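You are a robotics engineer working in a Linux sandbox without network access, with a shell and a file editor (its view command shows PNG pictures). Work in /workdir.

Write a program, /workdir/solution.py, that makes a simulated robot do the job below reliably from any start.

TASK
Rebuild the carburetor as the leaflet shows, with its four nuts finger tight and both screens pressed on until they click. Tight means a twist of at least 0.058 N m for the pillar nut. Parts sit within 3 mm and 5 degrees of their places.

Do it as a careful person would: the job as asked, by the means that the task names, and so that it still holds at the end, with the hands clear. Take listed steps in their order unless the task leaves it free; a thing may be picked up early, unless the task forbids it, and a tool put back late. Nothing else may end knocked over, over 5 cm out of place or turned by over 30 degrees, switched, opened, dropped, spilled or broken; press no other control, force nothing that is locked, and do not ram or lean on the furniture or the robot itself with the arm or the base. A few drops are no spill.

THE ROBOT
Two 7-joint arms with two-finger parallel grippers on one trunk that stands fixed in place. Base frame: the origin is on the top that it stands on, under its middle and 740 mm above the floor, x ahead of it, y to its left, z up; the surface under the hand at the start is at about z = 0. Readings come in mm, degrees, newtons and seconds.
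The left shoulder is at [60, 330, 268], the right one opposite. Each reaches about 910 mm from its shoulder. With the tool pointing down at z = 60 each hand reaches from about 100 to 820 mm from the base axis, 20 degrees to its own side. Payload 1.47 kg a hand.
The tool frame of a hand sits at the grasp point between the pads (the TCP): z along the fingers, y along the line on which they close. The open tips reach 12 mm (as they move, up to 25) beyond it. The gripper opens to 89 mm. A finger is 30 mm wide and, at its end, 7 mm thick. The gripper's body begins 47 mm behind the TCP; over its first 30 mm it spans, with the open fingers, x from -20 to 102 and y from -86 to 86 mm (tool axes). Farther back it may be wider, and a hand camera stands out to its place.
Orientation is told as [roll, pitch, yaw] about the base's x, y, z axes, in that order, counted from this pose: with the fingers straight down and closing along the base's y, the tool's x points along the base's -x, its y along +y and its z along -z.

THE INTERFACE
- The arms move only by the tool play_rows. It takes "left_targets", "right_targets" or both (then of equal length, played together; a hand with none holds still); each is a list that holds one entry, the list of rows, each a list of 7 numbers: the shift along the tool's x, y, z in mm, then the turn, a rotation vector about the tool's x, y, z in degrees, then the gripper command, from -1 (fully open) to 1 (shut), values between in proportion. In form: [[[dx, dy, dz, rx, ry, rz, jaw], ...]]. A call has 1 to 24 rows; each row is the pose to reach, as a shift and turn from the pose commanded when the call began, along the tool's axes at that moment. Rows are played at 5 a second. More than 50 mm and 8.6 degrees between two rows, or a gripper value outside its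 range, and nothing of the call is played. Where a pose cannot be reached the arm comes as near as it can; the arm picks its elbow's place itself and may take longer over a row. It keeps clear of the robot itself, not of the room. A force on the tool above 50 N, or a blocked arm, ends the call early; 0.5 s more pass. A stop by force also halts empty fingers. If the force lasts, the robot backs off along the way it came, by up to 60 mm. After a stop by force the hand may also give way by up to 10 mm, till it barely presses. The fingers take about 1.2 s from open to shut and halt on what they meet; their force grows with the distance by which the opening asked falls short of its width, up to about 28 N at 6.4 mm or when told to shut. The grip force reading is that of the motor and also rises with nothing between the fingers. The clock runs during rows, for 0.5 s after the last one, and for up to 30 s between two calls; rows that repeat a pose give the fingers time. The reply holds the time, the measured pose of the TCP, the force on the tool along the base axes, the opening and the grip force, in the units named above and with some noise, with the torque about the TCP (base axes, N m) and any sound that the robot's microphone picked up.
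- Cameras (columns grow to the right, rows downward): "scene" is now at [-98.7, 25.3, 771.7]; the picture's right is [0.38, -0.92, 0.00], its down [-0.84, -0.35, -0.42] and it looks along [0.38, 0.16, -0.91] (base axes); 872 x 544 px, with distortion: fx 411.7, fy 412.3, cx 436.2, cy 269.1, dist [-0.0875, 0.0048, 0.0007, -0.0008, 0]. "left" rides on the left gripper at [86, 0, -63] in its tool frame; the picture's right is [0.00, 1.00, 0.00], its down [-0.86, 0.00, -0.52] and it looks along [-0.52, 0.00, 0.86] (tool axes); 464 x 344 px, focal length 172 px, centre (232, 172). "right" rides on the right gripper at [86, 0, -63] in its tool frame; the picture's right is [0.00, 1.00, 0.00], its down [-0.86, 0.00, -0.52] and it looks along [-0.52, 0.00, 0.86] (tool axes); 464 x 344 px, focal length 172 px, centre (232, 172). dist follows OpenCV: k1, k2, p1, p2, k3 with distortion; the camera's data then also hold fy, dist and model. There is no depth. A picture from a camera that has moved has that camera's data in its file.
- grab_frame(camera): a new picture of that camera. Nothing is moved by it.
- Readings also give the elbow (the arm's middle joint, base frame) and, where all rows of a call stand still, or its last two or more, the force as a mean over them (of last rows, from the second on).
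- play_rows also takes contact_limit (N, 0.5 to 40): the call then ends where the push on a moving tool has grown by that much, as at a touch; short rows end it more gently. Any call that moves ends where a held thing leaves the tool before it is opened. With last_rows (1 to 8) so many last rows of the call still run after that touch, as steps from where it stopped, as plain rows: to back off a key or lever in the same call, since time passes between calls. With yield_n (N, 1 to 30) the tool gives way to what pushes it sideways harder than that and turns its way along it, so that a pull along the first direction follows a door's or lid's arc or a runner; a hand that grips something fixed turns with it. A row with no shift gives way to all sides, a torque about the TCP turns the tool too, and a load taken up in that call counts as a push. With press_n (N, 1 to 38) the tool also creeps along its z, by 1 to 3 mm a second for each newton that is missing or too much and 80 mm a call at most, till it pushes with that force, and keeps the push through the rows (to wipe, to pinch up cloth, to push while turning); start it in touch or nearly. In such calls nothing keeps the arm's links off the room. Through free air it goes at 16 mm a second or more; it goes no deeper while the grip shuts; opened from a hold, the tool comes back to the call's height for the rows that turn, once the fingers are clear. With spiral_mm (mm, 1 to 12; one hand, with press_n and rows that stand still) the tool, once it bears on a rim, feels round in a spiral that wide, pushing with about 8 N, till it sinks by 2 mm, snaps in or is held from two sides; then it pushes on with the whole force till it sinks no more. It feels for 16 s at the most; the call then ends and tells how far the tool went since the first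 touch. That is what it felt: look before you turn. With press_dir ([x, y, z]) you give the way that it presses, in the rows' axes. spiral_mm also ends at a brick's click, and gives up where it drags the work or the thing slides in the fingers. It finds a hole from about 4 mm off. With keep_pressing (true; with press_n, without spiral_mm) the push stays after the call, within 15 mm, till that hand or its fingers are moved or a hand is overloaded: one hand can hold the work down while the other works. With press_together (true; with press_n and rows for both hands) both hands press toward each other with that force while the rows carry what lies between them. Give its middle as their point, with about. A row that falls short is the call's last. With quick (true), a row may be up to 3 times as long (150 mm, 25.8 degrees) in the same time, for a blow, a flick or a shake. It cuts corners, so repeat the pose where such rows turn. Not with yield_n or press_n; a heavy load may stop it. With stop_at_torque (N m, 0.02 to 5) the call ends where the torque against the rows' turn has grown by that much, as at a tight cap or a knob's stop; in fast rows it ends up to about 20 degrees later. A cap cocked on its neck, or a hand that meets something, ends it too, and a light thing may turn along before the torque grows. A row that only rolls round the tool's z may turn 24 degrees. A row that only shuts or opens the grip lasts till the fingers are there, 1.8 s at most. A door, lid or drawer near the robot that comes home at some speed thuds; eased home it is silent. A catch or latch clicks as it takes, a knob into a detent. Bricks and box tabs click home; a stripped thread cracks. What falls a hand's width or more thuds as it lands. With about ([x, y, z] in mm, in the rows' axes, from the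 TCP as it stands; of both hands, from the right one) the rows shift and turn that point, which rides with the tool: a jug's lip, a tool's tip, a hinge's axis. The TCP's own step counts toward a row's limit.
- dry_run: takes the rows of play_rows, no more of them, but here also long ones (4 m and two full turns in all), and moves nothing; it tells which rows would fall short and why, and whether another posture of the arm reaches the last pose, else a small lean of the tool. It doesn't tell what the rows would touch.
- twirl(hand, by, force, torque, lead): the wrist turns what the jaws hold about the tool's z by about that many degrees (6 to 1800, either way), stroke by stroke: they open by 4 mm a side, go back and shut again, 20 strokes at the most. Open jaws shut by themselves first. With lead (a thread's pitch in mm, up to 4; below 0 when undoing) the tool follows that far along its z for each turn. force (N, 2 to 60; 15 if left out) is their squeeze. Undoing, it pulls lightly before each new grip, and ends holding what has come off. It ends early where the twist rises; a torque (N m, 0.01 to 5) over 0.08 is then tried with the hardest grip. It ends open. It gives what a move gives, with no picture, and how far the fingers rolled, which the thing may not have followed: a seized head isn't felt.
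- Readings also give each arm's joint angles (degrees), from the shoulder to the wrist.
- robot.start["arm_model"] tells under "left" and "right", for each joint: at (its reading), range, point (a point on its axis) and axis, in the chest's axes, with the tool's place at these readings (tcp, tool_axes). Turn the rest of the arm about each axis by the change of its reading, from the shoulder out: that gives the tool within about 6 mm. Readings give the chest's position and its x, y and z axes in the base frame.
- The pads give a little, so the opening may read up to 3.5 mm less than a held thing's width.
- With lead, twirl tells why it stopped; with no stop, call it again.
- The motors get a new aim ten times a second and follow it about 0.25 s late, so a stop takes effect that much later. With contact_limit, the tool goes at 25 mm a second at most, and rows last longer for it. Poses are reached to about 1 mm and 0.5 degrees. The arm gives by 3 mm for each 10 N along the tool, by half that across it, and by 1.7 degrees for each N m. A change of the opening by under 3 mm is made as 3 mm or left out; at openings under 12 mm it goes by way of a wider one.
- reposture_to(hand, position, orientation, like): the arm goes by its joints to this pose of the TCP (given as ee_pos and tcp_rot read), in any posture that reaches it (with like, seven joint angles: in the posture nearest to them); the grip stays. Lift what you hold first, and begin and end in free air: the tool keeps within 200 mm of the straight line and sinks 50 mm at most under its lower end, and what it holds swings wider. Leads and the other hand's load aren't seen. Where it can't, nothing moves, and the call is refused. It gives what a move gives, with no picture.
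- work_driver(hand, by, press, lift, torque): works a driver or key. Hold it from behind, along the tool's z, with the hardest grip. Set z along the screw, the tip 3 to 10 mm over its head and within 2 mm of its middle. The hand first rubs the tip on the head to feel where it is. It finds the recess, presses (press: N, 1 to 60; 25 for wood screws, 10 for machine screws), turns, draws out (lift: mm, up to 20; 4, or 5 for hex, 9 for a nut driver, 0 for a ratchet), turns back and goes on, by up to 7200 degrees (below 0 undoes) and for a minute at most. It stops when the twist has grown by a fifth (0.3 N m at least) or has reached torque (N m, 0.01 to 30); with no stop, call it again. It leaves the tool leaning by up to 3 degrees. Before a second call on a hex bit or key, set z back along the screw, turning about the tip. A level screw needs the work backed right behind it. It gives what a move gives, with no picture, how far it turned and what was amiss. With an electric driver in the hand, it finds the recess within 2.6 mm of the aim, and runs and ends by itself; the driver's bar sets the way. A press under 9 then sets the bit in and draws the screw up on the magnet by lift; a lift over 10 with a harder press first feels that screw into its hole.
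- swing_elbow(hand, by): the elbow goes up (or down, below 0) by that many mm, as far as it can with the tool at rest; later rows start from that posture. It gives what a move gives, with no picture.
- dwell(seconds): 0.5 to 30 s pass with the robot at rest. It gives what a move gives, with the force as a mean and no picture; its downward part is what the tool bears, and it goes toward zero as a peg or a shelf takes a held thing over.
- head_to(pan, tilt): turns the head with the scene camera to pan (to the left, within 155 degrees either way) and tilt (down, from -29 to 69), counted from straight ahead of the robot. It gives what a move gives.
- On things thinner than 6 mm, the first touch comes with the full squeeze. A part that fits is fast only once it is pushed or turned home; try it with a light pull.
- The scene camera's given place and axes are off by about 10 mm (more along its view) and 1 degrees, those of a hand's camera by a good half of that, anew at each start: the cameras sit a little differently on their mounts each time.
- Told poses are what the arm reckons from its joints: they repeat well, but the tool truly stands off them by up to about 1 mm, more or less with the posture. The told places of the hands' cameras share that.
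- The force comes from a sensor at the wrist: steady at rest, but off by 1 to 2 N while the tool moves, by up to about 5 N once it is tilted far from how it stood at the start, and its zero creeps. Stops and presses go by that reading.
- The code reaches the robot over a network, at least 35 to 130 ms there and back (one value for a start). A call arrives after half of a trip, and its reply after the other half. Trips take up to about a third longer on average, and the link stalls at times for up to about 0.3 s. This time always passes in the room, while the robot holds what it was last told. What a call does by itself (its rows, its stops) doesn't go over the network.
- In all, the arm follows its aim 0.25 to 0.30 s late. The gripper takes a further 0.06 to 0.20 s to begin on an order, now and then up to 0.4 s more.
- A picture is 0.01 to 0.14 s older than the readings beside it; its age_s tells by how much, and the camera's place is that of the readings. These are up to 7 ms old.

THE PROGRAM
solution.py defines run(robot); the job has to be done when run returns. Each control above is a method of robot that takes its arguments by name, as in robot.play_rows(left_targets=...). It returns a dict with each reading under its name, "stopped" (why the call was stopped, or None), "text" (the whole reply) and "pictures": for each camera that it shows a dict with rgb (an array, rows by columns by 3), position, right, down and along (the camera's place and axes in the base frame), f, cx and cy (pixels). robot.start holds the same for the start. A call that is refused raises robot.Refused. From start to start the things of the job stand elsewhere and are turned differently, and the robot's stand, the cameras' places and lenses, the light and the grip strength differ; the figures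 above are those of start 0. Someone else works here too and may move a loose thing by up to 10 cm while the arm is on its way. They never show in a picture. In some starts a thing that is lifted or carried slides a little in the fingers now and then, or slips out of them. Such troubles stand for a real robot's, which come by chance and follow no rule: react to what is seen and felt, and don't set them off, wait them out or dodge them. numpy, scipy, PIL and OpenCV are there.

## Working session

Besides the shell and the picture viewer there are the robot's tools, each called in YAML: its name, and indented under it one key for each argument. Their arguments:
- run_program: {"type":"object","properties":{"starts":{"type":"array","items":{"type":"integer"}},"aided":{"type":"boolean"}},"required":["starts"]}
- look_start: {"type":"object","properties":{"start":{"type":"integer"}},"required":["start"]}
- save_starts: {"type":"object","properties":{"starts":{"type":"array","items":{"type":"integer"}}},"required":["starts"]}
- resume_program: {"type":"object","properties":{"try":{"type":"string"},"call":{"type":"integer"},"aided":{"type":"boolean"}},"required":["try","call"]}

Start 0 reads:
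t: 0.0
left_ee_pos: [352.3, 300.9, 340.2]
left_tcp_rot: [0.0, 0.0, 0.0]
left_ft_force: [0.0, 0.0, 0.0]
left_ft_torque: [0.0, 0.0, 0.0]
left_finger_gap: 88.8
left_gripper_force: 0.1
left_joint angles: [-51.0, -48.9, 35.0, 128.7, 25.7, 94.0, 155.7]
left_elbow: [-38.1, 161.1, 493.0]
right_ee_pos: [462.1, -25.7, 389.3]
right_tcp_rot: [0.0, 0.0, 0.0]
right_ft_force: [0.0, 0.0, 0.0]
right_ft_torque: [0.0, 0.0, 0.0]
right_finger_gap: 88.8
right_gripper_force: 0.1
right_joint angles: [26.8, 7.0, 11.4, 82.1, -1.4, 91.0, -141.9]
right_elbow: [133.1, -282.1, 553.2]
chest position: [-0.1, 0.0, 267.8]
chest axes: [[1.0, 0.0, 0.0], [0.0, 1.0, 0.0], [0.0, 0.0, 1.0]]
head pan, tilt: [22.4, 65.5]
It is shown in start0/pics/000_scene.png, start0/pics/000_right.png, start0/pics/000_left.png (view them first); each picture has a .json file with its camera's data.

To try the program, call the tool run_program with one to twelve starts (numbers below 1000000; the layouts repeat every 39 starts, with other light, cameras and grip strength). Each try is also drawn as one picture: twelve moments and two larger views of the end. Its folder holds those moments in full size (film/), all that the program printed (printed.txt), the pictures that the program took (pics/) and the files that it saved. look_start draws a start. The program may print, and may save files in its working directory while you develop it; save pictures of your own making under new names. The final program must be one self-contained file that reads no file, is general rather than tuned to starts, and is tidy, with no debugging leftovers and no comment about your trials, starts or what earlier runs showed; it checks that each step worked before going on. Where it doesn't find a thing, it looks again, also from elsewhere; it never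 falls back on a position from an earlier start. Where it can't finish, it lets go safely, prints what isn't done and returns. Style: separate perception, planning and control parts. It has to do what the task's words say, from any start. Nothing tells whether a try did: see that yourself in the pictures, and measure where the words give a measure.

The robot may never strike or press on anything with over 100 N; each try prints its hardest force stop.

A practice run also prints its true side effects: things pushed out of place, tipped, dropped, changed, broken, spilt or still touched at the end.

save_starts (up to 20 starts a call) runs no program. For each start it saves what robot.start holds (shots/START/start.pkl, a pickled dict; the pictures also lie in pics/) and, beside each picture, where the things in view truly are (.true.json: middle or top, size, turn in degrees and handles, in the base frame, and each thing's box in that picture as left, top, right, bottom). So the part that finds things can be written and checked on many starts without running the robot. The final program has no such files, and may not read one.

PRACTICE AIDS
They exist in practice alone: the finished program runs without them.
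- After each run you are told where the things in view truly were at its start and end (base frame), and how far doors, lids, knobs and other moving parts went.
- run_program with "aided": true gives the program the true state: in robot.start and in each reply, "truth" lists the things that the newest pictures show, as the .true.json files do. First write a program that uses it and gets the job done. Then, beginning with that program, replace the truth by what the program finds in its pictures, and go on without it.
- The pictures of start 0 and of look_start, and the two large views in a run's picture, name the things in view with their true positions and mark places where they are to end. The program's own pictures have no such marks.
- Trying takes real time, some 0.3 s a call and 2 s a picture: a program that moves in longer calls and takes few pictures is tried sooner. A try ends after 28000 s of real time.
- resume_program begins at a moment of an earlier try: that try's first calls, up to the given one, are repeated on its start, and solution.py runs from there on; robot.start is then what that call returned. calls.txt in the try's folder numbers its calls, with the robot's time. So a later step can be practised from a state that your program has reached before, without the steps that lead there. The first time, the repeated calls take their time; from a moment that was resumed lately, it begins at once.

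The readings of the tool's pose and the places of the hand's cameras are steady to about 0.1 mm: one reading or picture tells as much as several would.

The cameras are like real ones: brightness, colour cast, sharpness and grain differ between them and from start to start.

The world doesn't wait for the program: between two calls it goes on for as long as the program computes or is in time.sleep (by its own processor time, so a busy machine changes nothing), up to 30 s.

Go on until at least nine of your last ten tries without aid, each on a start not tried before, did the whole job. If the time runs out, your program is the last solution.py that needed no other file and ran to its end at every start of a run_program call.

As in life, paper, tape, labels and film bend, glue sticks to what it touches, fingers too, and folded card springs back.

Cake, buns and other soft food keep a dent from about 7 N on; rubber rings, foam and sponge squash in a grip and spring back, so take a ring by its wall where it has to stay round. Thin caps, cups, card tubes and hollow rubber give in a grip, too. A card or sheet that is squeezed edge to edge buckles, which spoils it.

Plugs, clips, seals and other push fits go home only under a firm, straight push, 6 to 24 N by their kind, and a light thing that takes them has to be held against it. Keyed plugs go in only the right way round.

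```bash
cd /workdir; ls -laR . | head -50; cat start0/pics/*.json; nproc; free -g; python3 -V
```

```text
.:
total 16
drwxr-xr-x  4 agent agent 4096 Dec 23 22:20 .
drwxr-xr-x 22 root  root  4096 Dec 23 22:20 ..
drwxr-xr-x  2 agent agent 4096 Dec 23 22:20 pics
drwxr-xr-x  3 agent agent 4096 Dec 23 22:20 start0

./pics:
total 8
drwxr-xr-x 2 agent agent 4096 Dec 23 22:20 .
drwxr-xr-x 4 agent agent 4096 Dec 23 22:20 ..

./start0:
total 12
drwxr-xr-x 3 agent agent 4096 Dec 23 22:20 .
drwxr-xr-x 4 agent agent 4096 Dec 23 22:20 ..
drwxr-xr-x 2 agent agent 4096 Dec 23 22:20 pics

./start0/pics:
total 1060
drwxr-xr-x 2 agent agent   4096 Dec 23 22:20 .
drwxr-xr-x 3 agent agent   4096 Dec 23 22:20 ..
-rw-r--r-- 1 agent agent    191 Jan  1  1970 000_left.json
-rw-r--r-- 1 agent agent 201567 Jan  1  1970 000_left.png
-rw-r--r-- 1 agent agent    190 Jan  1  1970 000_right.json
-rw-r--r-- 1 agent agent 234599 Jan  1  1970 000_right.png
-rw-r--r-- 1 agent agent    273 Jan  1  1970 000_scene.json
-rw-r--r-- 1 agent agent 622442 Jan  1  1970 000_scene.png
{"position": [266.5, 299.8, 404.0], "right": [0.0004, 1.0, -0.0005], "down": [0.8564, -0.0, 0.5162], "along": [0.5162, -0.0007, -0.8564], "f": 172.5, "cx": 232.0, "cy": 172.0, "age_s": 0.052}{"position": [375.8, -25.2, 452.7], "right": [0.0, 1.0, -0.0013], "down": [0.8567, 0.0006, 0.5158], "along": [0.5158, -0.0011, -0.8567], "f": 172.5, "cx": 232.0, "cy": 172.0, "age_s": 0.038}{"position": [-98.7, 25.3, 771.7], "right": [0.3818, -0.9242, 0.0], "down": [-0.8409, -0.3474, -0.4151], "along": [0.3836, 0.1585, -0.9098], "f": 411.7, "cx": 436.2, "cy": 269.1, "fy": 412.3, "dist": [-0.0875, 0.0048, 0.0007, -0.0008, 0], "model": "radial", "age_s": 0.042}2
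               total        used        free      shared  buff/cache   available
Mem:               3           0           3           0           0           3
Swap:              0           0           0
Python 3.13.15
```

View /workdir/start0/pics/000_scene.png

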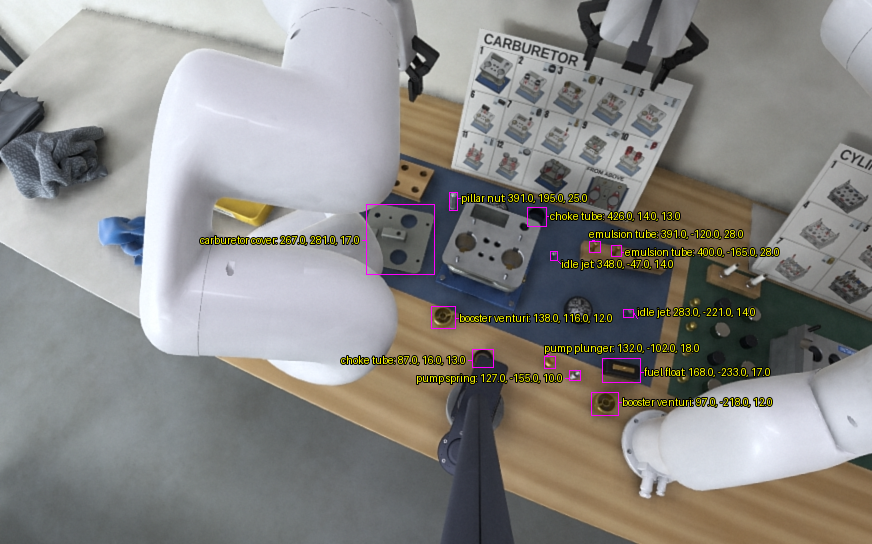

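View /workdir/start0/pics/000_right.png

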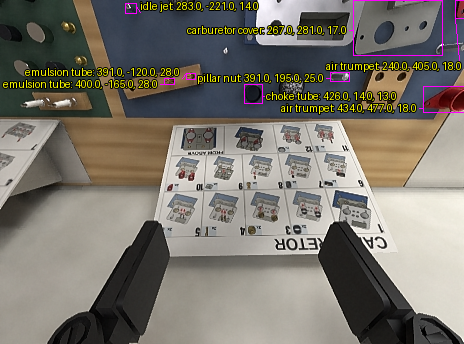

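View /workdir/start0/pics/000_left.png

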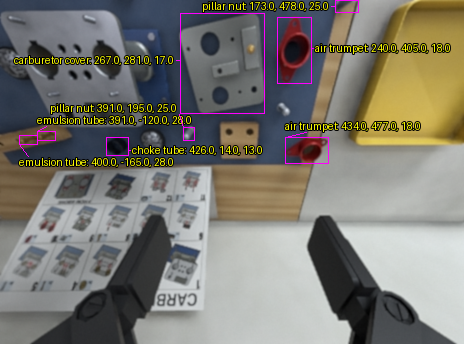

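save_starts:
  starts: [0,1,2,3,4,5,6,7,8,9,10,11,12,13,14,15,16,17,18,19]

```text
shots/0: start.pkl, pics/000_scene.true.json, pics/000_right.true.json, pics/000_left.true.json
shots/1: start.pkl, pics/000_scene.true.json, pics/000_right.true.json, pics/000_left.true.json
shots/2: start.pkl, pics/000_scene.true.json, pics/000_right.true.json, pics/000_left.true.json
shots/3: start.pkl, pics/000_scene.true.json, pics/000_right.true.json, pics/000_left.true.json
shots/4: start.pkl, pics/000_scene.true.json, pics/000_right.true.json, pics/000_left.true.json
shots/5: start.pkl, pics/000_scene.true.json, pics/000_right.true.json, pics/000_left.true.json
shots/6: start.pkl, pics/000_scene.true.json, pics/000_right.true.json, pics/000_left.true.json
shots/7: start.pkl, pics/000_scene.true.json, pics/000_right.true.json, pics/000_left.true.json
shots/8: start.pkl, pics/000_scene.true.json, pics/000_right.true.json, pics/000_left.true.json
shots/9: start.pkl, pics/000_scene.true.json, pics/000_right.true.json, pics/000_left.true.json
shots/10: start.pkl, pics/000_scene.true.json, pics/000_right.true.json, pics/000_left.true.json
shots/11: start.pkl, pics/000_scene.true.json, pics/000_right.true.json, pics/000_left.true.json
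shots/12: start.pkl, pics/000_scene.true.json, pics/000_right.true.json, pics/000_left.true.json
shots/13: start.pkl, pics/000_scene.true.json, pics/000_right.true.json, pics/000_left.true.json
shots/14: start.pkl, pics/000_scene.true.json, pics/000_right.true.json, pics/000_left.true.json
shots/15: start.pkl, pics/000_scene.true.json, pics/000_right.true.json, pics/000_left.true.json
shots/16: start.pkl, pics/000_scene.true.json, pics/000_right.true.json, pics/000_left.true.json
shots/17: start.pkl, pics/000_scene.true.json, pics/000_right.true.json, pics/000_left.true.json
shots/18: start.pkl, pics/000_scene.true.json, pics/000_right.true.json, pics/000_left.true.json
shots/19: start.pkl, pics/000_scene.true.json, pics/000_right.true.json, pics/000_left.true.json
```

look_start:
  start: 1

```text
t: 0.0
left_ee_pos: [425.9, 180.1, 305.5]
left_tcp_rot: [0.0, 0.0, -0.1]
left_ft_force: [0.0, 0.0, 0.0]
left_ft_torque: [0.0, 0.0, 0.0]
left_finger_gap: 88.8
left_gripper_force: 0.0
left_joint angles: [81.8, -26.9, -48.6, 120.0, -20.2, 79.2, -139.6]
left_elbow: [85.1, 435.9, 545.0]
right_ee_pos: [358.6, -156.0, 397.1]
right_tcp_rot: [0.0, -0.1, 0.1]
right_ft_force: [0.0, 0.0, 0.0]
right_ft_torque: [0.0, 0.0, 0.0]
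right_finger_gap: 88.8
right_gripper_force: 0.0
right_joint angles: [64.7, -27.2, -24.6, 112.1, -11.1, 92.9, -138.2]
right_elbow: [41.0, -422.2, 549.9]
chest position: [-0.0, -0.1, 267.9]
chest axes: [[1.0, 0.0, 0.0], [0.0, 1.0, 0.0], [0.0, 0.0, 1.0]]
head pan, tilt: [17.5, 65.0]
pictures: runs/002_start1/pics/000_scene.png, runs/002_start1/pics/000_right.png, runs/002_start1/pics/000_left.png
```

```bash
cd /workdir; ls; ls shots/0 shots/0/pics; python3 -c "
import json
for c in ['scene','left','right']:
    d=json.load(open(f'shots/0/pics/000_{c}.true.json'))
    print(c)
    if isinstance(d,dict):
        for k,v in d.items(): print(k,v)
    else:
        for x in d: print(x)
"
```

```text
pics
runs
shots
start0
shots/0:
pics
start.pkl

shots/0/pics:
000_left.json
000_left.png
000_left.true.json
000_right.json
000_right.png
000_right.true.json
000_scene.json
000_scene.png
000_scene.true.json
scene
time_s 0.0
things [{'name': 'choke tube', 'centre': [87.0, 16.0, 13.0], 'size': [37.0, 37.0, 26.0], 'yaw': 43.0, 'tilt': 0, 'foot_top_z': [0.0, 26.0], 'box': [472, 349, 493, 367]}, {'name': 'choke tube', 'centre': [426.0, 14.0, 13.0], 'size': [37.0, 37.0, 26.0], 'yaw': 94.0, 'tilt': 0, 'foot_top_z': [0.0, 26.0], 'box': [527, 207, 546, 226]}, {'name': 'booster venturi', 'centre': [97.0, -218.0, 12.0], 'size': [37.0, 46.0, 24.0], 'yaw': -141.0, 'tilt': 0, 'foot_top_z': [0.0, 24.0], 'box': [591, 392, 618, 415]}, {'name': 'booster venturi', 'centre': [138.0, 116.0, 12.0], 'size': [37.0, 46.0, 24.0], 'yaw': -144.0, 'tilt': 0, 'foot_top_z': [0.0, 24.0], 'box': [431, 306, 455, 328]}, {'name': 'emulsion tube', 'centre': [391.0, -120.0, 28.0], 'size': [10.0, 10.0, 48.0], 'yaw': -79.0, 'tilt': 0, 'foot_top_z': [4.0, 52.0], 'box': [589, 241, 600, 252]}, {'name': 'emulsion tube', 'centre':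 [400.0, -165.0, 28.0], 'size': [10.0, 10.0, 48.0], 'yaw': -70.0, 'tilt': 0, 'foot_top_z': [4.0, 52.0], 'box': [611, 245, 621, 256]}, {'name': 'idle jet', 'centre': [348.0, -47.0, 14.0], 'size': [8.0, 8.0, 28.0], 'yaw': 28.0, 'tilt': 0, 'foot_top_z': [0.0, 28.0], 'box': [550, 251, 557, 260]}, {'name': 'idle jet', 'centre': [283.0, -221.0, 14.0], 'size': [8.0, 8.0, 28.0], 'yaw': -119.0, 'tilt': 0, 'foot_top_z': [0.0, 28.0], 'box': [623, 309, 633, 317]}, {'name': 'fuel float', 'centre': [168.0, -233.0, 17.0], 'size': [66.0, 28.0, 34.0], 'yaw': 99.0, 'tilt': 0, 'foot_top_z': [0.0, 34.0], 'box': [602, 358, 640, 382]}, {'name': 'pump spring', 'centre': [127.0, -155.0, 10.0], 'size': [15.0, 15.0, 20.0], 'yaw': -80.0, 'tilt': 0, 'foot_top_z': [0.0, 20.0], 'box': [569, 370, 580, 380]}, {'name': 'pump plunger', 'centre': [132.0, -102.0, 18.0], 'size': [16.0, 16.0, 36.0], 'yaw': 76.0, 'tilt': 0, 'foot_top_z': [0.0, 36.0], 'box': [544, 356, 555, 368]}, {'name': 'carburetor cover', 'centre': [267.0, 281.0, 17.0], 'size': [146.0, 142.0, 33.0], 'yaw': 10.0, 'tilt': 0, 'foot_top_z': [0.0, 33.0], 'box': [366, 204, 434, 274]}, {'name': 'air trumpet', 'centre': [240.0, 405.0, 18.0], 'size': [49.0, 101.0, 36.0], 'yaw': -90.0, 'tilt': 0, 'foot_top_z': [0.0, 36.0]}, {'name': 'air trumpet', 'centre': [434.0, 477.0, 18.0], 'size': [49.0, 101.0, 36.0], 'yaw': -162.0, 'tilt': 0, 'foot_top_z': [0.0, 36.0]}, {'name': 'pillar nut', 'centre': [173.0, 478.0, 25.0], 'size': [15.0, 15.0, 49.0], 'yaw': -115.0, 'tilt': 0, 'foot_top_z': [0.0, 49.0]}, {'name': 'pillar nut', 'centre': [391.0, 195.0, 25.0], 'size': [15.0, 15.0, 49.0], 'yaw': -154.0, 'tilt': 0, 'foot_top_z': [0.0, 49.0], 'box': [449, 192, 457, 210]}]
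left
time_s 0.0
things [{'name': 'choke tube', 'centre': [87.0, 16.0, 13.0], 'size': [37.0, 37.0, 26.0], 'yaw': 43.0, 'tilt': 0, 'foot_top_z': [0.0, 26.0]}, {'name': 'choke tube', 'centre': [426.0, 14.0, 13.0], 'size': [37.0, 37.0, 26.0], 'yaw': 94.0, 'tilt': 0, 'foot_top_z': [0.0, 26.0], 'box': [106, 137, 128, 155]}, {'name': 'booster venturi', 'centre': [97.0, -218.0, 12.0], 'size': [37.0, 46.0, 24.0], 'yaw': -141.0, 'tilt': 0, 'foot_top_z': [0.0, 24.0]}, {'name': 'booster venturi', 'centre': [138.0, 116.0, 12.0], 'size': [37.0, 46.0, 24.0], 'yaw': -144.0, 'tilt': 0, 'foot_top_z': [0.0, 24.0]}, {'name': 'emulsion tube', 'centre': [391.0, -120.0, 28.0], 'size': [10.0, 10.0, 48.0], 'yaw': -79.0, 'tilt': 0, 'foot_top_z': [4.0, 52.0], 'box': [37, 131, 55, 140]}, {'name': 'emulsion tube', 'centre': [400.0, -165.0, 28.0], 'size': [10.0, 10.0, 48.0], 'yaw': -70.0, 'tilt': 0, 'foot_top_z': [4.0, 52.0], 'box': [19, 135, 37, 144]}, {'name': 'idle jet', 'centre': [348.0, -47.0, 14.0], 'size': [8.0, 8.0, 28.0], 'yaw': 28.0, 'tilt': 0, 'foot_top_z': [0.0, 28.0]}, {'name': 'idle jet', 'centre': [283.0, -221.0, 14.0], 'size': [8.0, 8.0, 28.0], 'yaw': -119.0, 'tilt': 0, 'foot_top_z': [0.0, 28.0]}, {'name': 'fuel float', 'centre': [168.0, -233.0, 17.0], 'size': [66.0, 28.0, 34.0], 'yaw': 99.0, 'tilt': 0, 'foot_top_z': [0.0, 34.0]}, {'name': 'pump spring', 'centre': [127.0, -155.0, 10.0], 'size': [15.0, 15.0, 20.0], 'yaw': -80.0, 'tilt': 0, 'foot_top_z': [0.0, 20.0]}, {'name': 'pump plunger', 'centre': [132.0, -102.0, 18.0], 'size': [16.0, 16.0, 36.0], 'yaw': 76.0, 'tilt': 0, 'foot_top_z': [0.0, 36.0]}, {'name': 'carburetor cover', 'centre': [267.0, 281.0, 17.0], 'size': [146.0, 142.0, 33.0], 'yaw': 10.0, 'tilt': 0, 'foot_top_z': [0.0, 33.0], 'box': [180, 13, 264, 113]}, {'name': 'air trumpet',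 'centre': [240.0, 405.0, 18.0], 'size': [49.0, 101.0, 36.0], 'yaw': -90.0, 'tilt': 0, 'foot_top_z': [0.0, 36.0], 'box': [277, 17, 311, 83]}, {'name': 'air trumpet', 'centre': [434.0, 477.0, 18.0], 'size': [49.0, 101.0, 36.0], 'yaw': -162.0, 'tilt': 0, 'foot_top_z': [0.0, 36.0], 'box': [285, 137, 328, 163]}, {'name': 'pillar nut', 'centre': [173.0, 478.0, 25.0], 'size': [15.0, 15.0, 49.0], 'yaw': -115.0, 'tilt': 0, 'foot_top_z': [0.0, 49.0], 'box': [335, 0, 358, 12]}, {'name': 'pillar nut', 'centre': [391.0, 195.0, 25.0], 'size': [15.0, 15.0, 49.0], 'yaw': -154.0, 'tilt': 0, 'foot_top_z': [0.0, 49.0], 'box': [183, 127, 194, 140]}]
right
time_s 0.0
things [{'name': 'choke tube', 'centre': [87.0, 16.0, 13.0], 'size': [37.0, 37.0, 26.0], 'yaw': 43.0, 'tilt': 0, 'foot_top_z': [0.0, 26.0]}, {'name': 'choke tube', 'centre': [426.0, 14.0, 13.0], 'size': [37.0, 37.0, 26.0], 'yaw': 94.0, 'tilt': 0, 'foot_top_z': [0.0, 26.0], 'box': [244, 84, 262, 103]}, {'name': 'booster venturi', 'centre': [97.0, -218.0, 12.0], 'size': [37.0, 46.0, 24.0], 'yaw': -141.0, 'tilt': 0, 'foot_top_z': [0.0, 24.0]}, {'name': 'booster venturi', 'centre': [138.0, 116.0, 12.0], 'size': [37.0, 46.0, 24.0], 'yaw': -144.0, 'tilt': 0, 'foot_top_z': [0.0, 24.0]}, {'name': 'emulsion tube', 'centre': [391.0, -120.0, 28.0], 'size': [10.0, 10.0, 48.0], 'yaw': -79.0, 'tilt': 0, 'foot_top_z': [4.0, 52.0], 'box': [186, 73, 195, 79]}, {'name': 'emulsion tube', 'centre': [400.0, -165.0, 28.0], 'size': [10.0, 10.0, 48.0], 'yaw': -70.0, 'tilt': 0, 'foot_top_z': [4.0, 52.0], 'box': [164, 78, 174, 84]}, {'name': 'idle jet', 'centre': [348.0, -47.0, 14.0], 'size': [8.0, 8.0, 28.0], 'yaw': 28.0, 'tilt': 0, 'foot_top_z': [0.0, 28.0]}, {'name': 'idle jet', 'centre': [283.0, -221.0, 14.0], 'size': [8.0, 8.0, 28.0], 'yaw': -119.0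, 'tilt': 0, 'foot_top_z': [0.0, 28.0], 'box': [125, 3, 136, 13]}, {'name': 'fuel float', 'centre': [168.0, -233.0, 17.0], 'size': [66.0, 28.0, 34.0], 'yaw': 99.0, 'tilt': 0, 'foot_top_z': [0.0, 34.0]}, {'name': 'pump spring', 'centre': [127.0, -155.0, 10.0], 'size': [15.0, 15.0, 20.0], 'yaw': -80.0, 'tilt': 0, 'foot_top_z': [0.0, 20.0]}, {'name': 'pump plunger', 'centre': [132.0, -102.0, 18.0], 'size': [16.0, 16.0, 36.0], 'yaw': 76.0, 'tilt': 0, 'foot_top_z': [0.0, 36.0]}, {'name': 'carburetor cover', 'centre': [267.0, 281.0, 17.0], 'size': [146.0, 142.0, 33.0], 'yaw': 10.0, 'tilt': 0, 'foot_top_z': [0.0, 33.0], 'box': [353, 0, 442, 55]}, {'name': 'air trumpet', 'centre': [240.0, 405.0, 18.0], 'size': [49.0, 101.0, 36.0], 'yaw': -90.0, 'tilt': 0, 'foot_top_z': [0.0, 36.0], 'box': [455, 0, 464, 18]}, {'name': 'air trumpet', 'centre': [434.0, 477.0, 18.0], 'size': [49.0, 101.0, 36.0], 'yaw': -162.0, 'tilt': 0, 'foot_top_z': [0.0, 36.0], 'box': [423, 86, 464, 112]}, {'name': 'pillar nut', 'centre': [173.0, 478.0, 25.0], 'size': [15.0, 15.0, 49.0], 'yaw': -115.0, 'tilt': 0, 'foot_top_z': [0.0, 49.0]}, {'name': 'pillar nut', 'centre': [391.0, 195.0, 25.0], 'size': [15.0, 15.0, 49.0], 'yaw': -154.0, 'tilt': 0, 'foot_top_z': [0.0, 49.0], 'box': [330, 72, 349, 81]}]
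```

View /workdir/runs/002_start1/pics/000_scene.png

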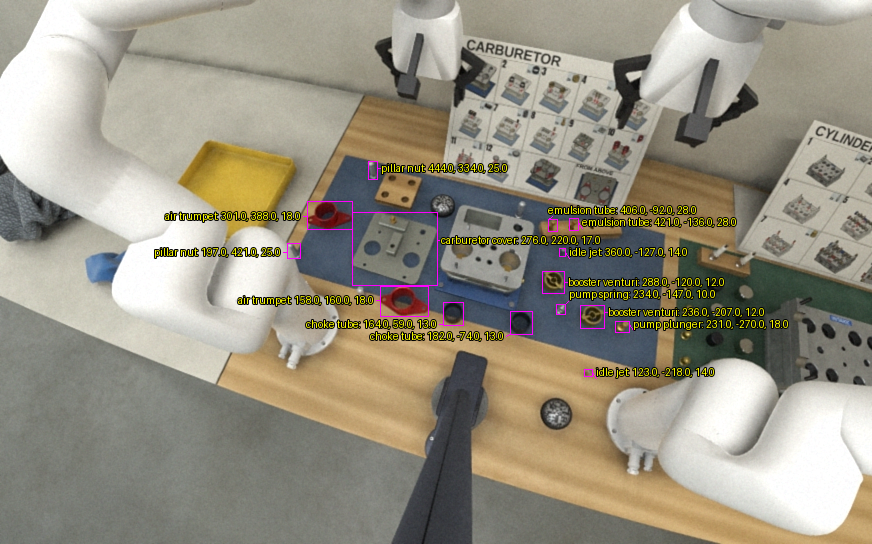

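```bash
cd /workdir; python3 -c "
import pickle, numpy as np, pprint
d=pickle.load(open('shots/0/start.pkl','rb'))
for k,v in d.items():
    if k=='pictures':
        for c,p in v.items(): print(c,{a:(b if a!='rgb' else b.shape) for a,b in p.items()})
    else: print(k,':',v)
"; pip list 2>/dev/null; which gcc g++ cc
```

```text
stopped : None
text : t: 0.0
left_ee_pos: [352.3, 300.9, 340.2]
left_tcp_rot: [0.0, 0.0, 0.0]
left_ft_force: [0.0, 0.0, 0.0]
left_ft_torque: [0.0, 0.0, 0.0]
left_finger_gap: 88.8
left_gripper_force: 0.1
left_joint angles: [-51.0, -48.9, 35.0, 128.7, 25.7, 94.0, 155.7]
left_elbow: [-38.1, 161.1, 493.0]
right_ee_pos: [462.1, -25.7, 389.3]
right_tcp_rot: [0.0, 0.0, 0.0]
right_ft_force: [0.0, 0.0, 0.0]
right_ft_torque: [0.0, 0.0, 0.0]
right_finger_gap: 88.8
right_gripper_force: 0.1
right_joint angles: [26.8, 7.0, 11.4, 82.1, -1.4, 91.0, -141.9]
right_elbow: [133.1, -282.1, 553.2]
chest position: [-0.1, 0.0, 267.8]
chest axes: [[1.0, 0.0, 0.0], [0.0, 1.0, 0.0], [0.0, 0.0, 1.0]]
head pan, tilt: [22.4, 65.5]
t : 0.0
left_ee_pos : [352.3, 300.9, 340.2]
left_tcp_rot : [0.0, 0.0, 0.0]
left_ft_force : [0.0, 0.0, 0.0]
left_ft_torque : [0.0, 0.0, 0.0]
left_finger_gap : 88.8
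left_gripper_force : 0.1
left_joint angles : [-51.0, -48.9, 35.0, 128.7, 25.7, 94.0, 155.7]
left_elbow : [-38.1, 161.1, 493.0]
right_ee_pos : [462.1, -25.7, 389.3]
right_tcp_rot : [0.0, 0.0, 0.0]
right_ft_force : [0.0, 0.0, 0.0]
right_ft_torque : [0.0, 0.0, 0.0]
right_finger_gap : 88.8
right_gripper_force : 0.1
right_joint angles : [26.8, 7.0, 11.4, 82.1, -1.4, 91.0, -141.9]
right_elbow : [133.1, -282.1, 553.2]
chest position : [-0.1, 0.0, 267.8]
chest axes : [[1.0, 0.0, 0.0], [0.0, 1.0, 0.0], [0.0, 0.0, 1.0]]
head pan, tilt : [22.4, 65.5]
scene {'position': array([-98.7,  25.3, 771.7]), 'right': array([ 0.3818, -0.9242,  0.    ]), 'down': array([-0.8409, -0.3474, -0.4151]), 'along': array([ 0.3836,  0.1585, -0.9098]), 'f': 411.7, 'cx': 436.2, 'cy': 269.1, 'fy': 412.3, 'dist': array([-0.0875,  0.0048,  0.0007, -0.0008,  0.    ]), 'model': 'radial', 'age_s': 0.042, 'rgb': (544, 872, 3)}
right {'position': array([375.8, -25.2, 452.7]), 'right': array([ 0.    ,  1.    , -0.0013]), 'down': array([8.567e-01, 6.000e-04, 5.158e-01]), 'along': array([ 0.5158, -0.0011, -0.8567]), 'f': 172.5, 'cx': 232.0, 'cy': 172.0, 'age_s': 0.038, 'rgb': (344, 464, 3)}
left {'position': array([266.5, 299.8, 404. ]), 'right': array([ 4.e-04,  1.e+00, -5.e-04]), 'down': array([ 0.8564, -0.    ,  0.5162]), 'along': array([ 5.162e-01, -7.000e-04, -8.564e-01]), 'f': 172.5, 'cx': 232.0, 'cy': 172.0, 'age_s': 0.052, 'rgb': (344, 464, 3)}
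arm_model : {'left': {'at': [-51.01, -48.94, 35.02, 128.7, 25.68, 94.03, 155.65], 'range': [[-175.0, 175.0], [-116.0, 118.0], [-175.0, 175.0], [-3.0, 181.0], [-175.0, 175.0], [-95.0, 178.0], [-175.0, 175.0]], 'point': [[60.0, 330.0, 0.0], [60.0, 330.0, 0.0], [-79.0, 158.3, 192.5], [-37.8, 161.3, 224.9], [282.8, 269.4, 318.9], [282.8, 269.4, 318.9], [352.1, 300.8, 222.0]], 'axis': [[0.0, 0.0, -1.0], [-0.7773, 0.6292, 0.0], [0.4744, 0.5861, -0.6569], [-0.3994, 0.8083, 0.4327], [-0.9088, -0.411, -0.0712], [-0.4121, 0.9111, 0.0004], [-0.0006, -0.0007, 1.0]], 'slides': [False, False, False, False, False, False, False], 'tcp': [352.2, 300.9, 72.2], 'tool_axes': [[-1.0, 0.0002, -0.0006], [0.0002, 1.0, 0.0007], [0.0006, 0.0007, -1.0]]}, 'right': {'at': [26.79, 6.97, 11.41, 82.12, -1.38, 91.03, -141.9], 'range': [[-175.0, 175.0], [-116.0, 118.0], [-175.0, 175.0], [-3.0, 181.0], [-175.0, 175.0], [-95.0, 178.0], [-175.0, 175.0]], 'point': [[60.0, -330.0, 0.0], [60.0, -330.0, 0.0], [91.7, -314.0, 290.9], [132.7, -281.7, 284.6], [402.2, -72.7, 368.3], [402.2, -72.7, 368.3], [462.0, -25.8, 271.3]], 'axis': [[0.0, 0.0, 1.0], [-0.4507, 0.8927, 0.0], [0.1084, 0.0547, 0.9926], [-0.6171, 0.7865, 0.024], [0.7869, 0.6169, 0.0182], [-0.617, 0.787, 0.0], [0.0002, 0.0002, -1.0]], 'slides': [False, False, False, False, False, False, False], 'tcp': [462.1, -25.8, 121.5], 'tool_axes': [[-1.0, 0.0001, -0.0002], [0.0001, 1.0, 0.0002], [0.0002, 0.0002, -1.0]]}}which: no gcc in (/usr/local/sbin:/usr/local/bin:/usr/sbin:/usr/bin:/sbin:/bin)
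which: no g++ in (/usr/local/sbin:/usr/local/bin:/usr/sbin:/usr/bin:/sbin:/bin)
which: no cc in (/usr/local/sbin:/usr/local/bin:/usr/sbin:/usr/bin:/sbin:/bin)
```

```bash
cd /workdir; python3 -c "
import cv2, numpy as np
ims=[cv2.imread(f'shots/{i}/pics/000_scene.png') for i in range(2,8)]
m=np.vstack([np.hstack(ims[i:i+2]) for i in (0,2,4)])
cv2.imwrite('/tmp/m.png',m)
"
```

```text
(no output)
```

View /tmp/m.png

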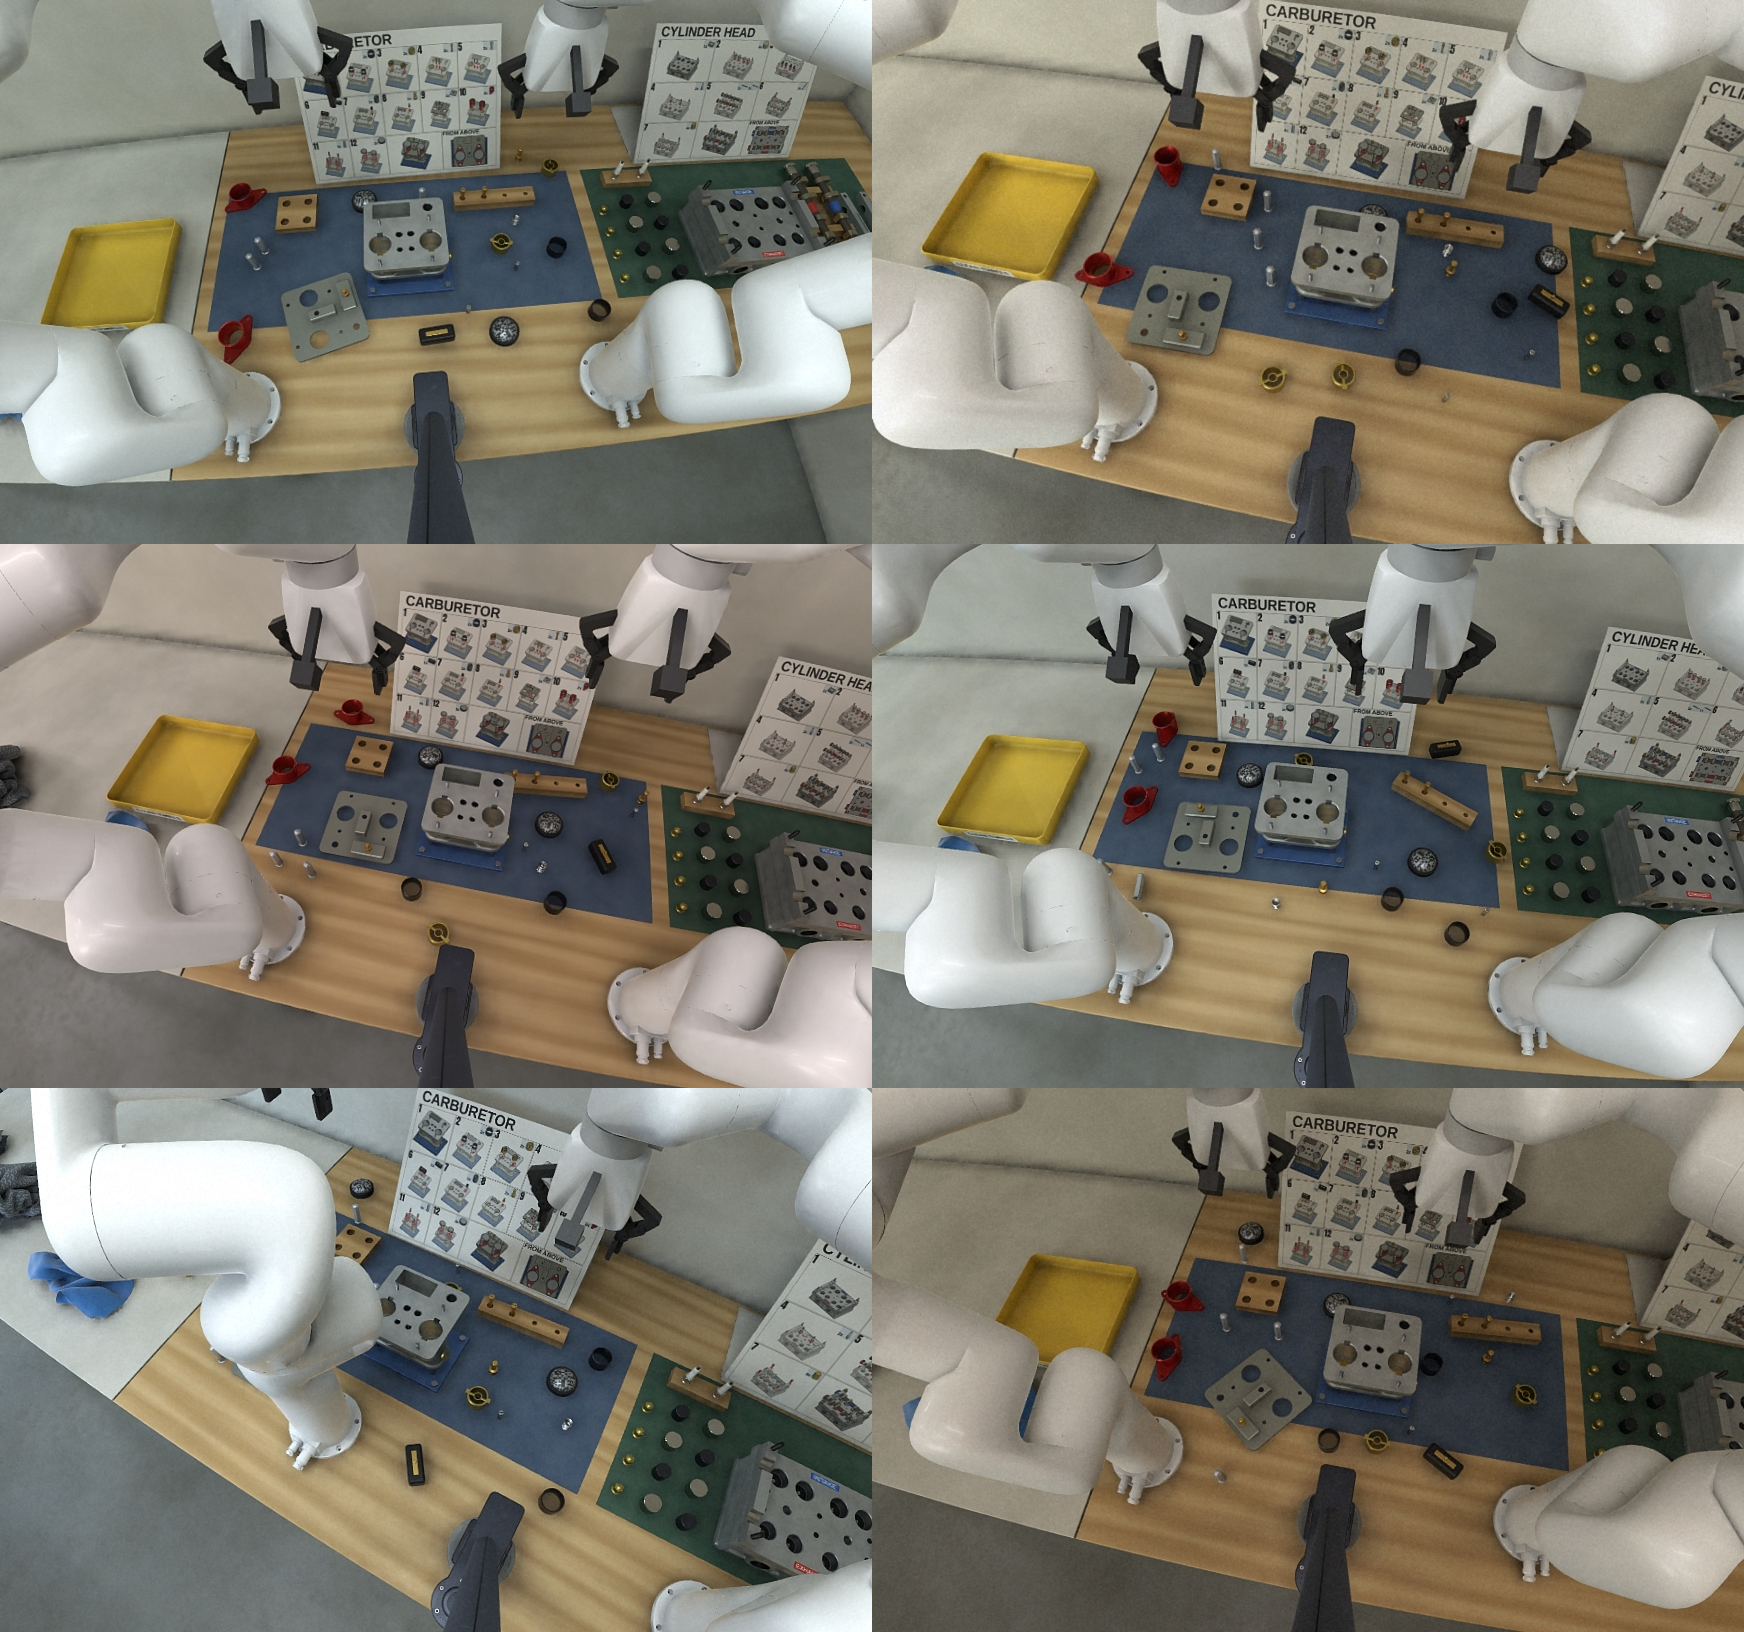

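```bash
mkdir -p /workdir/dev; cd /workdir/dev; cat > geo.py <<'E'
import numpy as np, cv2, json, pickle
from scipy.spatial.transform import Rotation as Rot
def load(path):
    c=json.load(open(path.replace('.png','.json')))
    c={k:(np.array(v) if isinstance(v,list) else v) for k,v in c.items()}
    c['rgb']=cv2.imread(path)[:,:,::-1].copy()
    return c
def K(c): return np.array([[c['f'],0,c['cx']],[0,c.get('fy',c['f']),c['cy']],[0,0,1.]])
def ray(c,uv):
    uv=np.atleast_2d(np.array(uv,float))
    n=cv2.undistortPoints(uv[:,None,:],K(c),np.array(c.get('dist',np.zeros(5)),float))[:,0]
    return n[:,:1]*c['right']+n[:,1:]*c['down']+c['along']
def onz(c,uv,z=0):
    d=ray(c,uv); t=(z-c['position'][2])/d[:,2]
    return c['position']+d*t[:,None]
def proj(c,P):
    P=np.atleast_2d(P)-c['position']
    X=np.stack([P@c['right'],P@c['down'],P@c['along']],1)
    uv,_=cv2.projectPoints(X,np.zeros(3),np.zeros(3),K(c),np.array(c.get('dist',np.zeros(5)),float))
    return uv[:,0]
def tri(obs):
    A=np.zeros((3,3));b=np.zeros(3)
    for c,uv in obs:
        d=ray(c,uv)[0]; d/=np.linalg.norm(d); M=np.eye(3)-np.outer(d,d); A+=M; b+=M@c['position']
    return np.linalg.solve(A,b)
E
python3 -c "
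from geo import *
s=load('../shots/0/pics/000_scene.png'); r=load('../shots/0/pics/000_right.png'); l=load('../shots/0/pics/000_left.png')
print(onz(r,[(173,125),(354,119)]))
print(onz(s,[(452,166),(643,216)]))
print(tri([(s,(479,29)),(r,(398,254))]), tri([(s,(692,85)),(r,(155,259))]), tri([(s,(479,29)),(l,(202,310))]))
"
python3 - <<'E'
import json,collections,numpy as np
D=collections.defaultdict(list)
for i in range(20):
    for t in json.load(open(f'/workdir/shots/{i}/pics/000_scene.true.json'))['things']:
        D[t['name']].append(t['centre']+[t['yaw'],t['tilt']]+t['size'])
for k,v in D.items():
    v=np.array(v); print(k,len(v),v.min(0),v.max(0))
E
```

```text
[[ 504.0449447  -181.10862611    0.        ]
 [ 488.33243844  289.32605274    0.        ]]
[[ 485.77521509  226.70243047    0.        ]
 [ 525.77333477 -220.3105427     0.        ]]
[610.86991909 227.13354158 283.06089021] [ 730.76995734 -199.29898682  214.93140153] [635.39799244 240.7478597  260.34851549]
choke tube 40 [  53. -375.   13. -170.    0.   37.   37.   26.] [558. 507.  13. 171.   0.  37.  37.  26.]
booster venturi 40 [  97. -315.   12. -178.    0.   37.   46.   24.] [535. 450.  12. 171.   0.  37.  46.  24.]
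emulsion tube 40 [ 374. -236.   28. -118.    0.   10.   10.   48.] [503. 339.  28. -62.   0.  10.  10.  48.]
idle jet 37 [ 123. -343.   14. -175.    0.    8.    8.   28.] [574. 360.  14. 180.   0.   8.   8.  28.]
fuel float 20 [  71. -339.   17. -144.    0.   66.   28.   34.] [599. 288.  17. 107.   0.  66.  28.  34.]
pump spring 20 [ 127. -293.   10. -167.    0.   15.   15.   20.] [500. 288.  10. 171.   0.  15.  15.  20.]
pump plunger 20 [ 103. -334.   18. -175.    0.   16.   16.   36.] [578. 442.  18. 169.   0.  16.  16.  36.]
carburetor cover 20 [ 125.  164.   17. -164.    0.  146.  142.   33.] [325. 648.  17. 132.   0. 146. 142.  33.]
air trumpet 39 [ 142.  160.   18. -176.    0.   49.  101.   36.] [630. 774.  18. 176.   0.  49. 101.  36.]
pillar nut 44 [  66.   20.    7. -176.    0.   15.   15.   49.] [581. 743.  25. 153.  92.  15.  15.  49.]
```

```bash
cd /workdir/dev; cat > base0.py <<'E'
import numpy as np, cv2, time, pickle, json
from scipy.spatial.transform import Rotation as Rot
R0=np.diag([-1.,1,-1])
def rot(r,p,y): return Rot.from_euler('xyz',[r,p,y],degrees=True).as_matrix()@R0
class Bot:
    def __init__(s,robot):
        s.r=robot; s.last=dict(robot.start); s.jaw={'left':-1,'right':-1}
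    def up(s,rep):
        s.last.update(rep); return rep
    def pose(s,h): return np.array(s.last[h+'_ee_pos'],float), rot(*s.last[h+'_tcp_rot'])
    def rows(s,h,P,R,step=40,ang=8,jaw=None):
        p,r=s.pose(h)
        d=r.T@(np.array(P,float)-p); w=Rot.from_matrix(r.T@R).as_rotvec(degrees=True)
        n=max(1,int(np.ceil(max(np.linalg.norm(d)/step,np.linalg.norm(w)/ang))))
        j=s.jaw[h] if jaw is None else jaw
        return [[*map(float,d*k/n),*map(float,w*k/n),j] for k in range(1,n+1)]
    def go(s,h,P,R=None,step=40,jaw=None,**kw):
        if R is None: R=s.pose(h)[1]
        if jaw is not None: s.jaw[h]=jaw
        for _ in range(6):
            rows=s.rows(h,P,R,step)
            rep=s.up(s.r.play_rows(**{h+'_targets':[rows[:24]]},**kw))
            if rep['stopped']: print('STOP',rep['stopped']); break
            if len(rows)<=24: break
        return rep
    def grab(s,c): return s.r.grab_frame(camera=c)['pictures'][c]
E
cat base0.py > ../solution.py; cat >> ../solution.py <<'E'
def run(robot):
    b=Bot(robot)
    t=time.time()
    rep=b.go('right',[400,-100,330],rot(0,-30,0))
    print(rep['text']); print(rep.keys(), rep['pictures'].keys(), time.time()-t)
    b.go('left',[350,500,330],rot(0,0,0))
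    for y,z,x in [(-100,330,430),(0,330,430),(100,330,430),(100,230,430),(0,230,430),(-100,230,430)]:
        b.go('right',[x,y,z],rot(0,-40,0))
        t=time.time()
        p=b.grab('right'); print(time.time()-t)
    b.grab('scene')
    if 'truth' in b.last: print(b.last['truth'])
E
```

```text
(no output)
```

run_program:
  starts: [0]
  aided: true

```text
start 0: the program ran to its end; ended at 11 s after 15 calls; force stops 0; side effects: none; picture: runs/003_start0/film.png
truly, at the start (base frame, mm): choke tube middle [87.0, 16.0, 13.0], turned 43.0 degrees; choke tube middle [426.0, 14.0, 13.0], turned 94.0 degrees; booster venturi middle [97.0, -218.0, 12.0], turned -141.0 degrees; booster venturi middle [138.0, 116.0, 12.0], turned -144.0 degrees; emulsion tube middle [391.0, -120.0, 28.0], turned -79.0 degrees; emulsion tube middle [400.0, -165.0, 28.0], turned -70.0 degrees; idle jet middle [348.0, -47.0, 14.0], turned 28.0 degrees; idle jet middle [283.0, -221.0, 14.0], turned -119.0 degrees; fuel float middle [168.0, -233.0, 17.0], turned 99.0 degrees; pump spring middle [127.0, -155.0, 10.0], turned -80.0 degrees; pump plunger middle [132.0, -102.0, 18.0], turned 76.0 degrees; carburetor cover middle [267.0, 281.0, 17.0], turned 10.0 degrees; air trumpet middle [240.0, 405.0, 18.0], turned -90.0 degrees; air trumpet middle [434.0, 477.0, 18.0], turned -162.0 degrees; pillar nut middle [173.0, 478.0, 25.0], turned -115.0 degrees; pillar nut middle [391.0, 195.0, 25.0], turned -154.0 degrees
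truly, at the end (base frame, mm): choke tube middle [87.0, 16.0, 13.0], turned 43.0 degrees; choke tube middle [426.0, 14.0, 13.0], turned 94.0 degrees; booster venturi middle [97.0, -218.0, 12.0], turned -141.0 degrees; booster venturi middle [138.0, 116.0, 12.0], turned -144.0 degrees; emulsion tube middle [391.0, -120.0, 28.0], turned -79.0 degrees; emulsion tube middle [400.0, -165.0, 28.0], turned -70.0 degrees; idle jet middle [348.0, -47.0, 14.0], turned 28.0 degrees; idle jet middle [283.0, -221.0, 14.0], turned -119.0 degrees; fuel float middle [168.0, -233.0, 17.0], turned 99.0 degrees; pump spring middle [127.0, -155.0, 10.0], turned -80.0 degrees; pump plunger middle [132.0, -102.0, 18.0], turned 76.0 degrees; carburetor cover middle [267.0, 281.0, 17.0], turned 10.0 degrees; air trumpet middle [240.0, 405.0, 18.0], turned -90.0 degrees; air trumpet middle [434.0, 477.0, 18.0], turned -162.0 degrees; pillar nut middle [173.0, 478.0, 25.0], turned -115.0 degrees; pillar nut middle [391.0, 195.0, 25.0], turned -154.0 degrees
nt angles', 'right_elbow', "right joints allow a turn about the tool's z of", 'chest position', 'chest axes', 'head pan, tilt', 'truth', 'pictures']) dict_keys([]) 1.2704415321350098
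0.8062272071838379
1.3885443210601807
0.6722893714904785
0.6245384216308594
0.7350234985351562
0.7327020168304443
[{'name': 'choke tube', 'centre': [87.0, 16.0, 13.0], 'size': [37.0, 37.0, 26.0], 'yaw': 43.0, 'tilt': 0, 'foot_top_z': [0.0, 26.0]}, {'name': 'choke tube', 'centre': [426.0, 14.0, 13.0], 'size': [37.0, 37.0, 26.0], 'yaw': 94.0, 'tilt': 0, 'foot_top_z': [0.0, 26.0]}, {'name': 'booster venturi', 'centre': [97.0, -218.0, 12.0], 'size': [37.0, 46.0, 24.0], 'yaw': -141.0, 'tilt': 0, 'foot_top_z': [0.0, 24.0]}, {'name': 'booster venturi', 'centre': [138.0, 116.0, 12.0], 'size': [37.0, 46.0, 24.0], 'yaw': -144.0, 'tilt': 0, 'foot_top_z': [0.0, 24.0]}, {'name': 'emulsion tube', 'centre': [391.0, -120.0, 28.0], 'size': [10.0, 10.0, 48.0], 'yaw': -79.0, 'tilt': 0, 'foot_top_z': [4.0, 52.0]}, {'name': 'emulsion tube', 'centre': [400.0, -165.0, 28.0], 'size': [10.0, 10.0, 48.0], 'yaw': -70.0, 'tilt': 0, 'foot_top_z': [4.0, 52.0]}, {'name': 'idle jet', 'centre': [348.0, -47.0, 14.0], 'size': [8.0, 8.0, 28.0], 'yaw': 28.0, 'tilt': 0, 'foot_top_z': [0.0, 28.0]}, {'name': 'idle jet', 'centre': [283.0, -221.0, 14.0], 'size': [8.0, 8.0, 28.0], 'yaw': -119.0, 'tilt': 0, 'foot_top_z': [0.0, 28.0]}, {'name': 'fuel float', 'centre': [168.0, -233.0, 17.0], 'size': [66.0, 28.0, 34.0], 'yaw': 99.0, 'tilt': 0, 'foot_top_z': [0.0, 34.0]}, {'name': 'pump spring', 'centre': [127.0, -155.0, 10.0], 'size': [15.0, 15.0, 20.0], 'yaw': -80.0, 'tilt': 0, 'foot_top_z': [0.0, 20.0]}, {'name': 'pump plunger', 'centre': [132.0, -102.0, 18.0], 'size': [16.0, 16.0, 36.0], 'yaw': 76.0, 'tilt': 0, 'foot_top_z': [0.0, 36.0]}, {'name': 'carburetor cover', 'centre': [267.0, 281.0, 17.0], 'size': [146.0, 142.0, 33.0], 'yaw': 10.0, 'tilt': 0, 'foot_top_z': [0.0, 33.0]}, {'name': 'air trumpet', 'centre': [240.0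, 405.0, 18.0], 'size': [49.0, 101.0, 36.0], 'yaw': -90.0, 'tilt': 0, 'foot_top_z': [0.0, 36.0]}, {'name': 'air trumpet', 'centre': [434.0, 477.0, 18.0], 'size': [49.0, 101.0, 36.0], 'yaw': -162.0, 'tilt': 0, 'foot_top_z': [0.0, 36.0]}, {'name': 'pillar nut', 'centre': [173.0, 478.0, 25.0], 'size': [15.0, 15.0, 49.0], 'yaw': -115.0, 'tilt': 0, 'foot_top_z': [0.0, 49.0]}, {'name': 'pillar nut', 'centre': [391.0, 195.0, 25.0], 'size': [15.0, 15.0, 49.0], 'yaw': -154.0, 'tilt': 0, 'foot_top_z': [0.0, 49.0]}]
```

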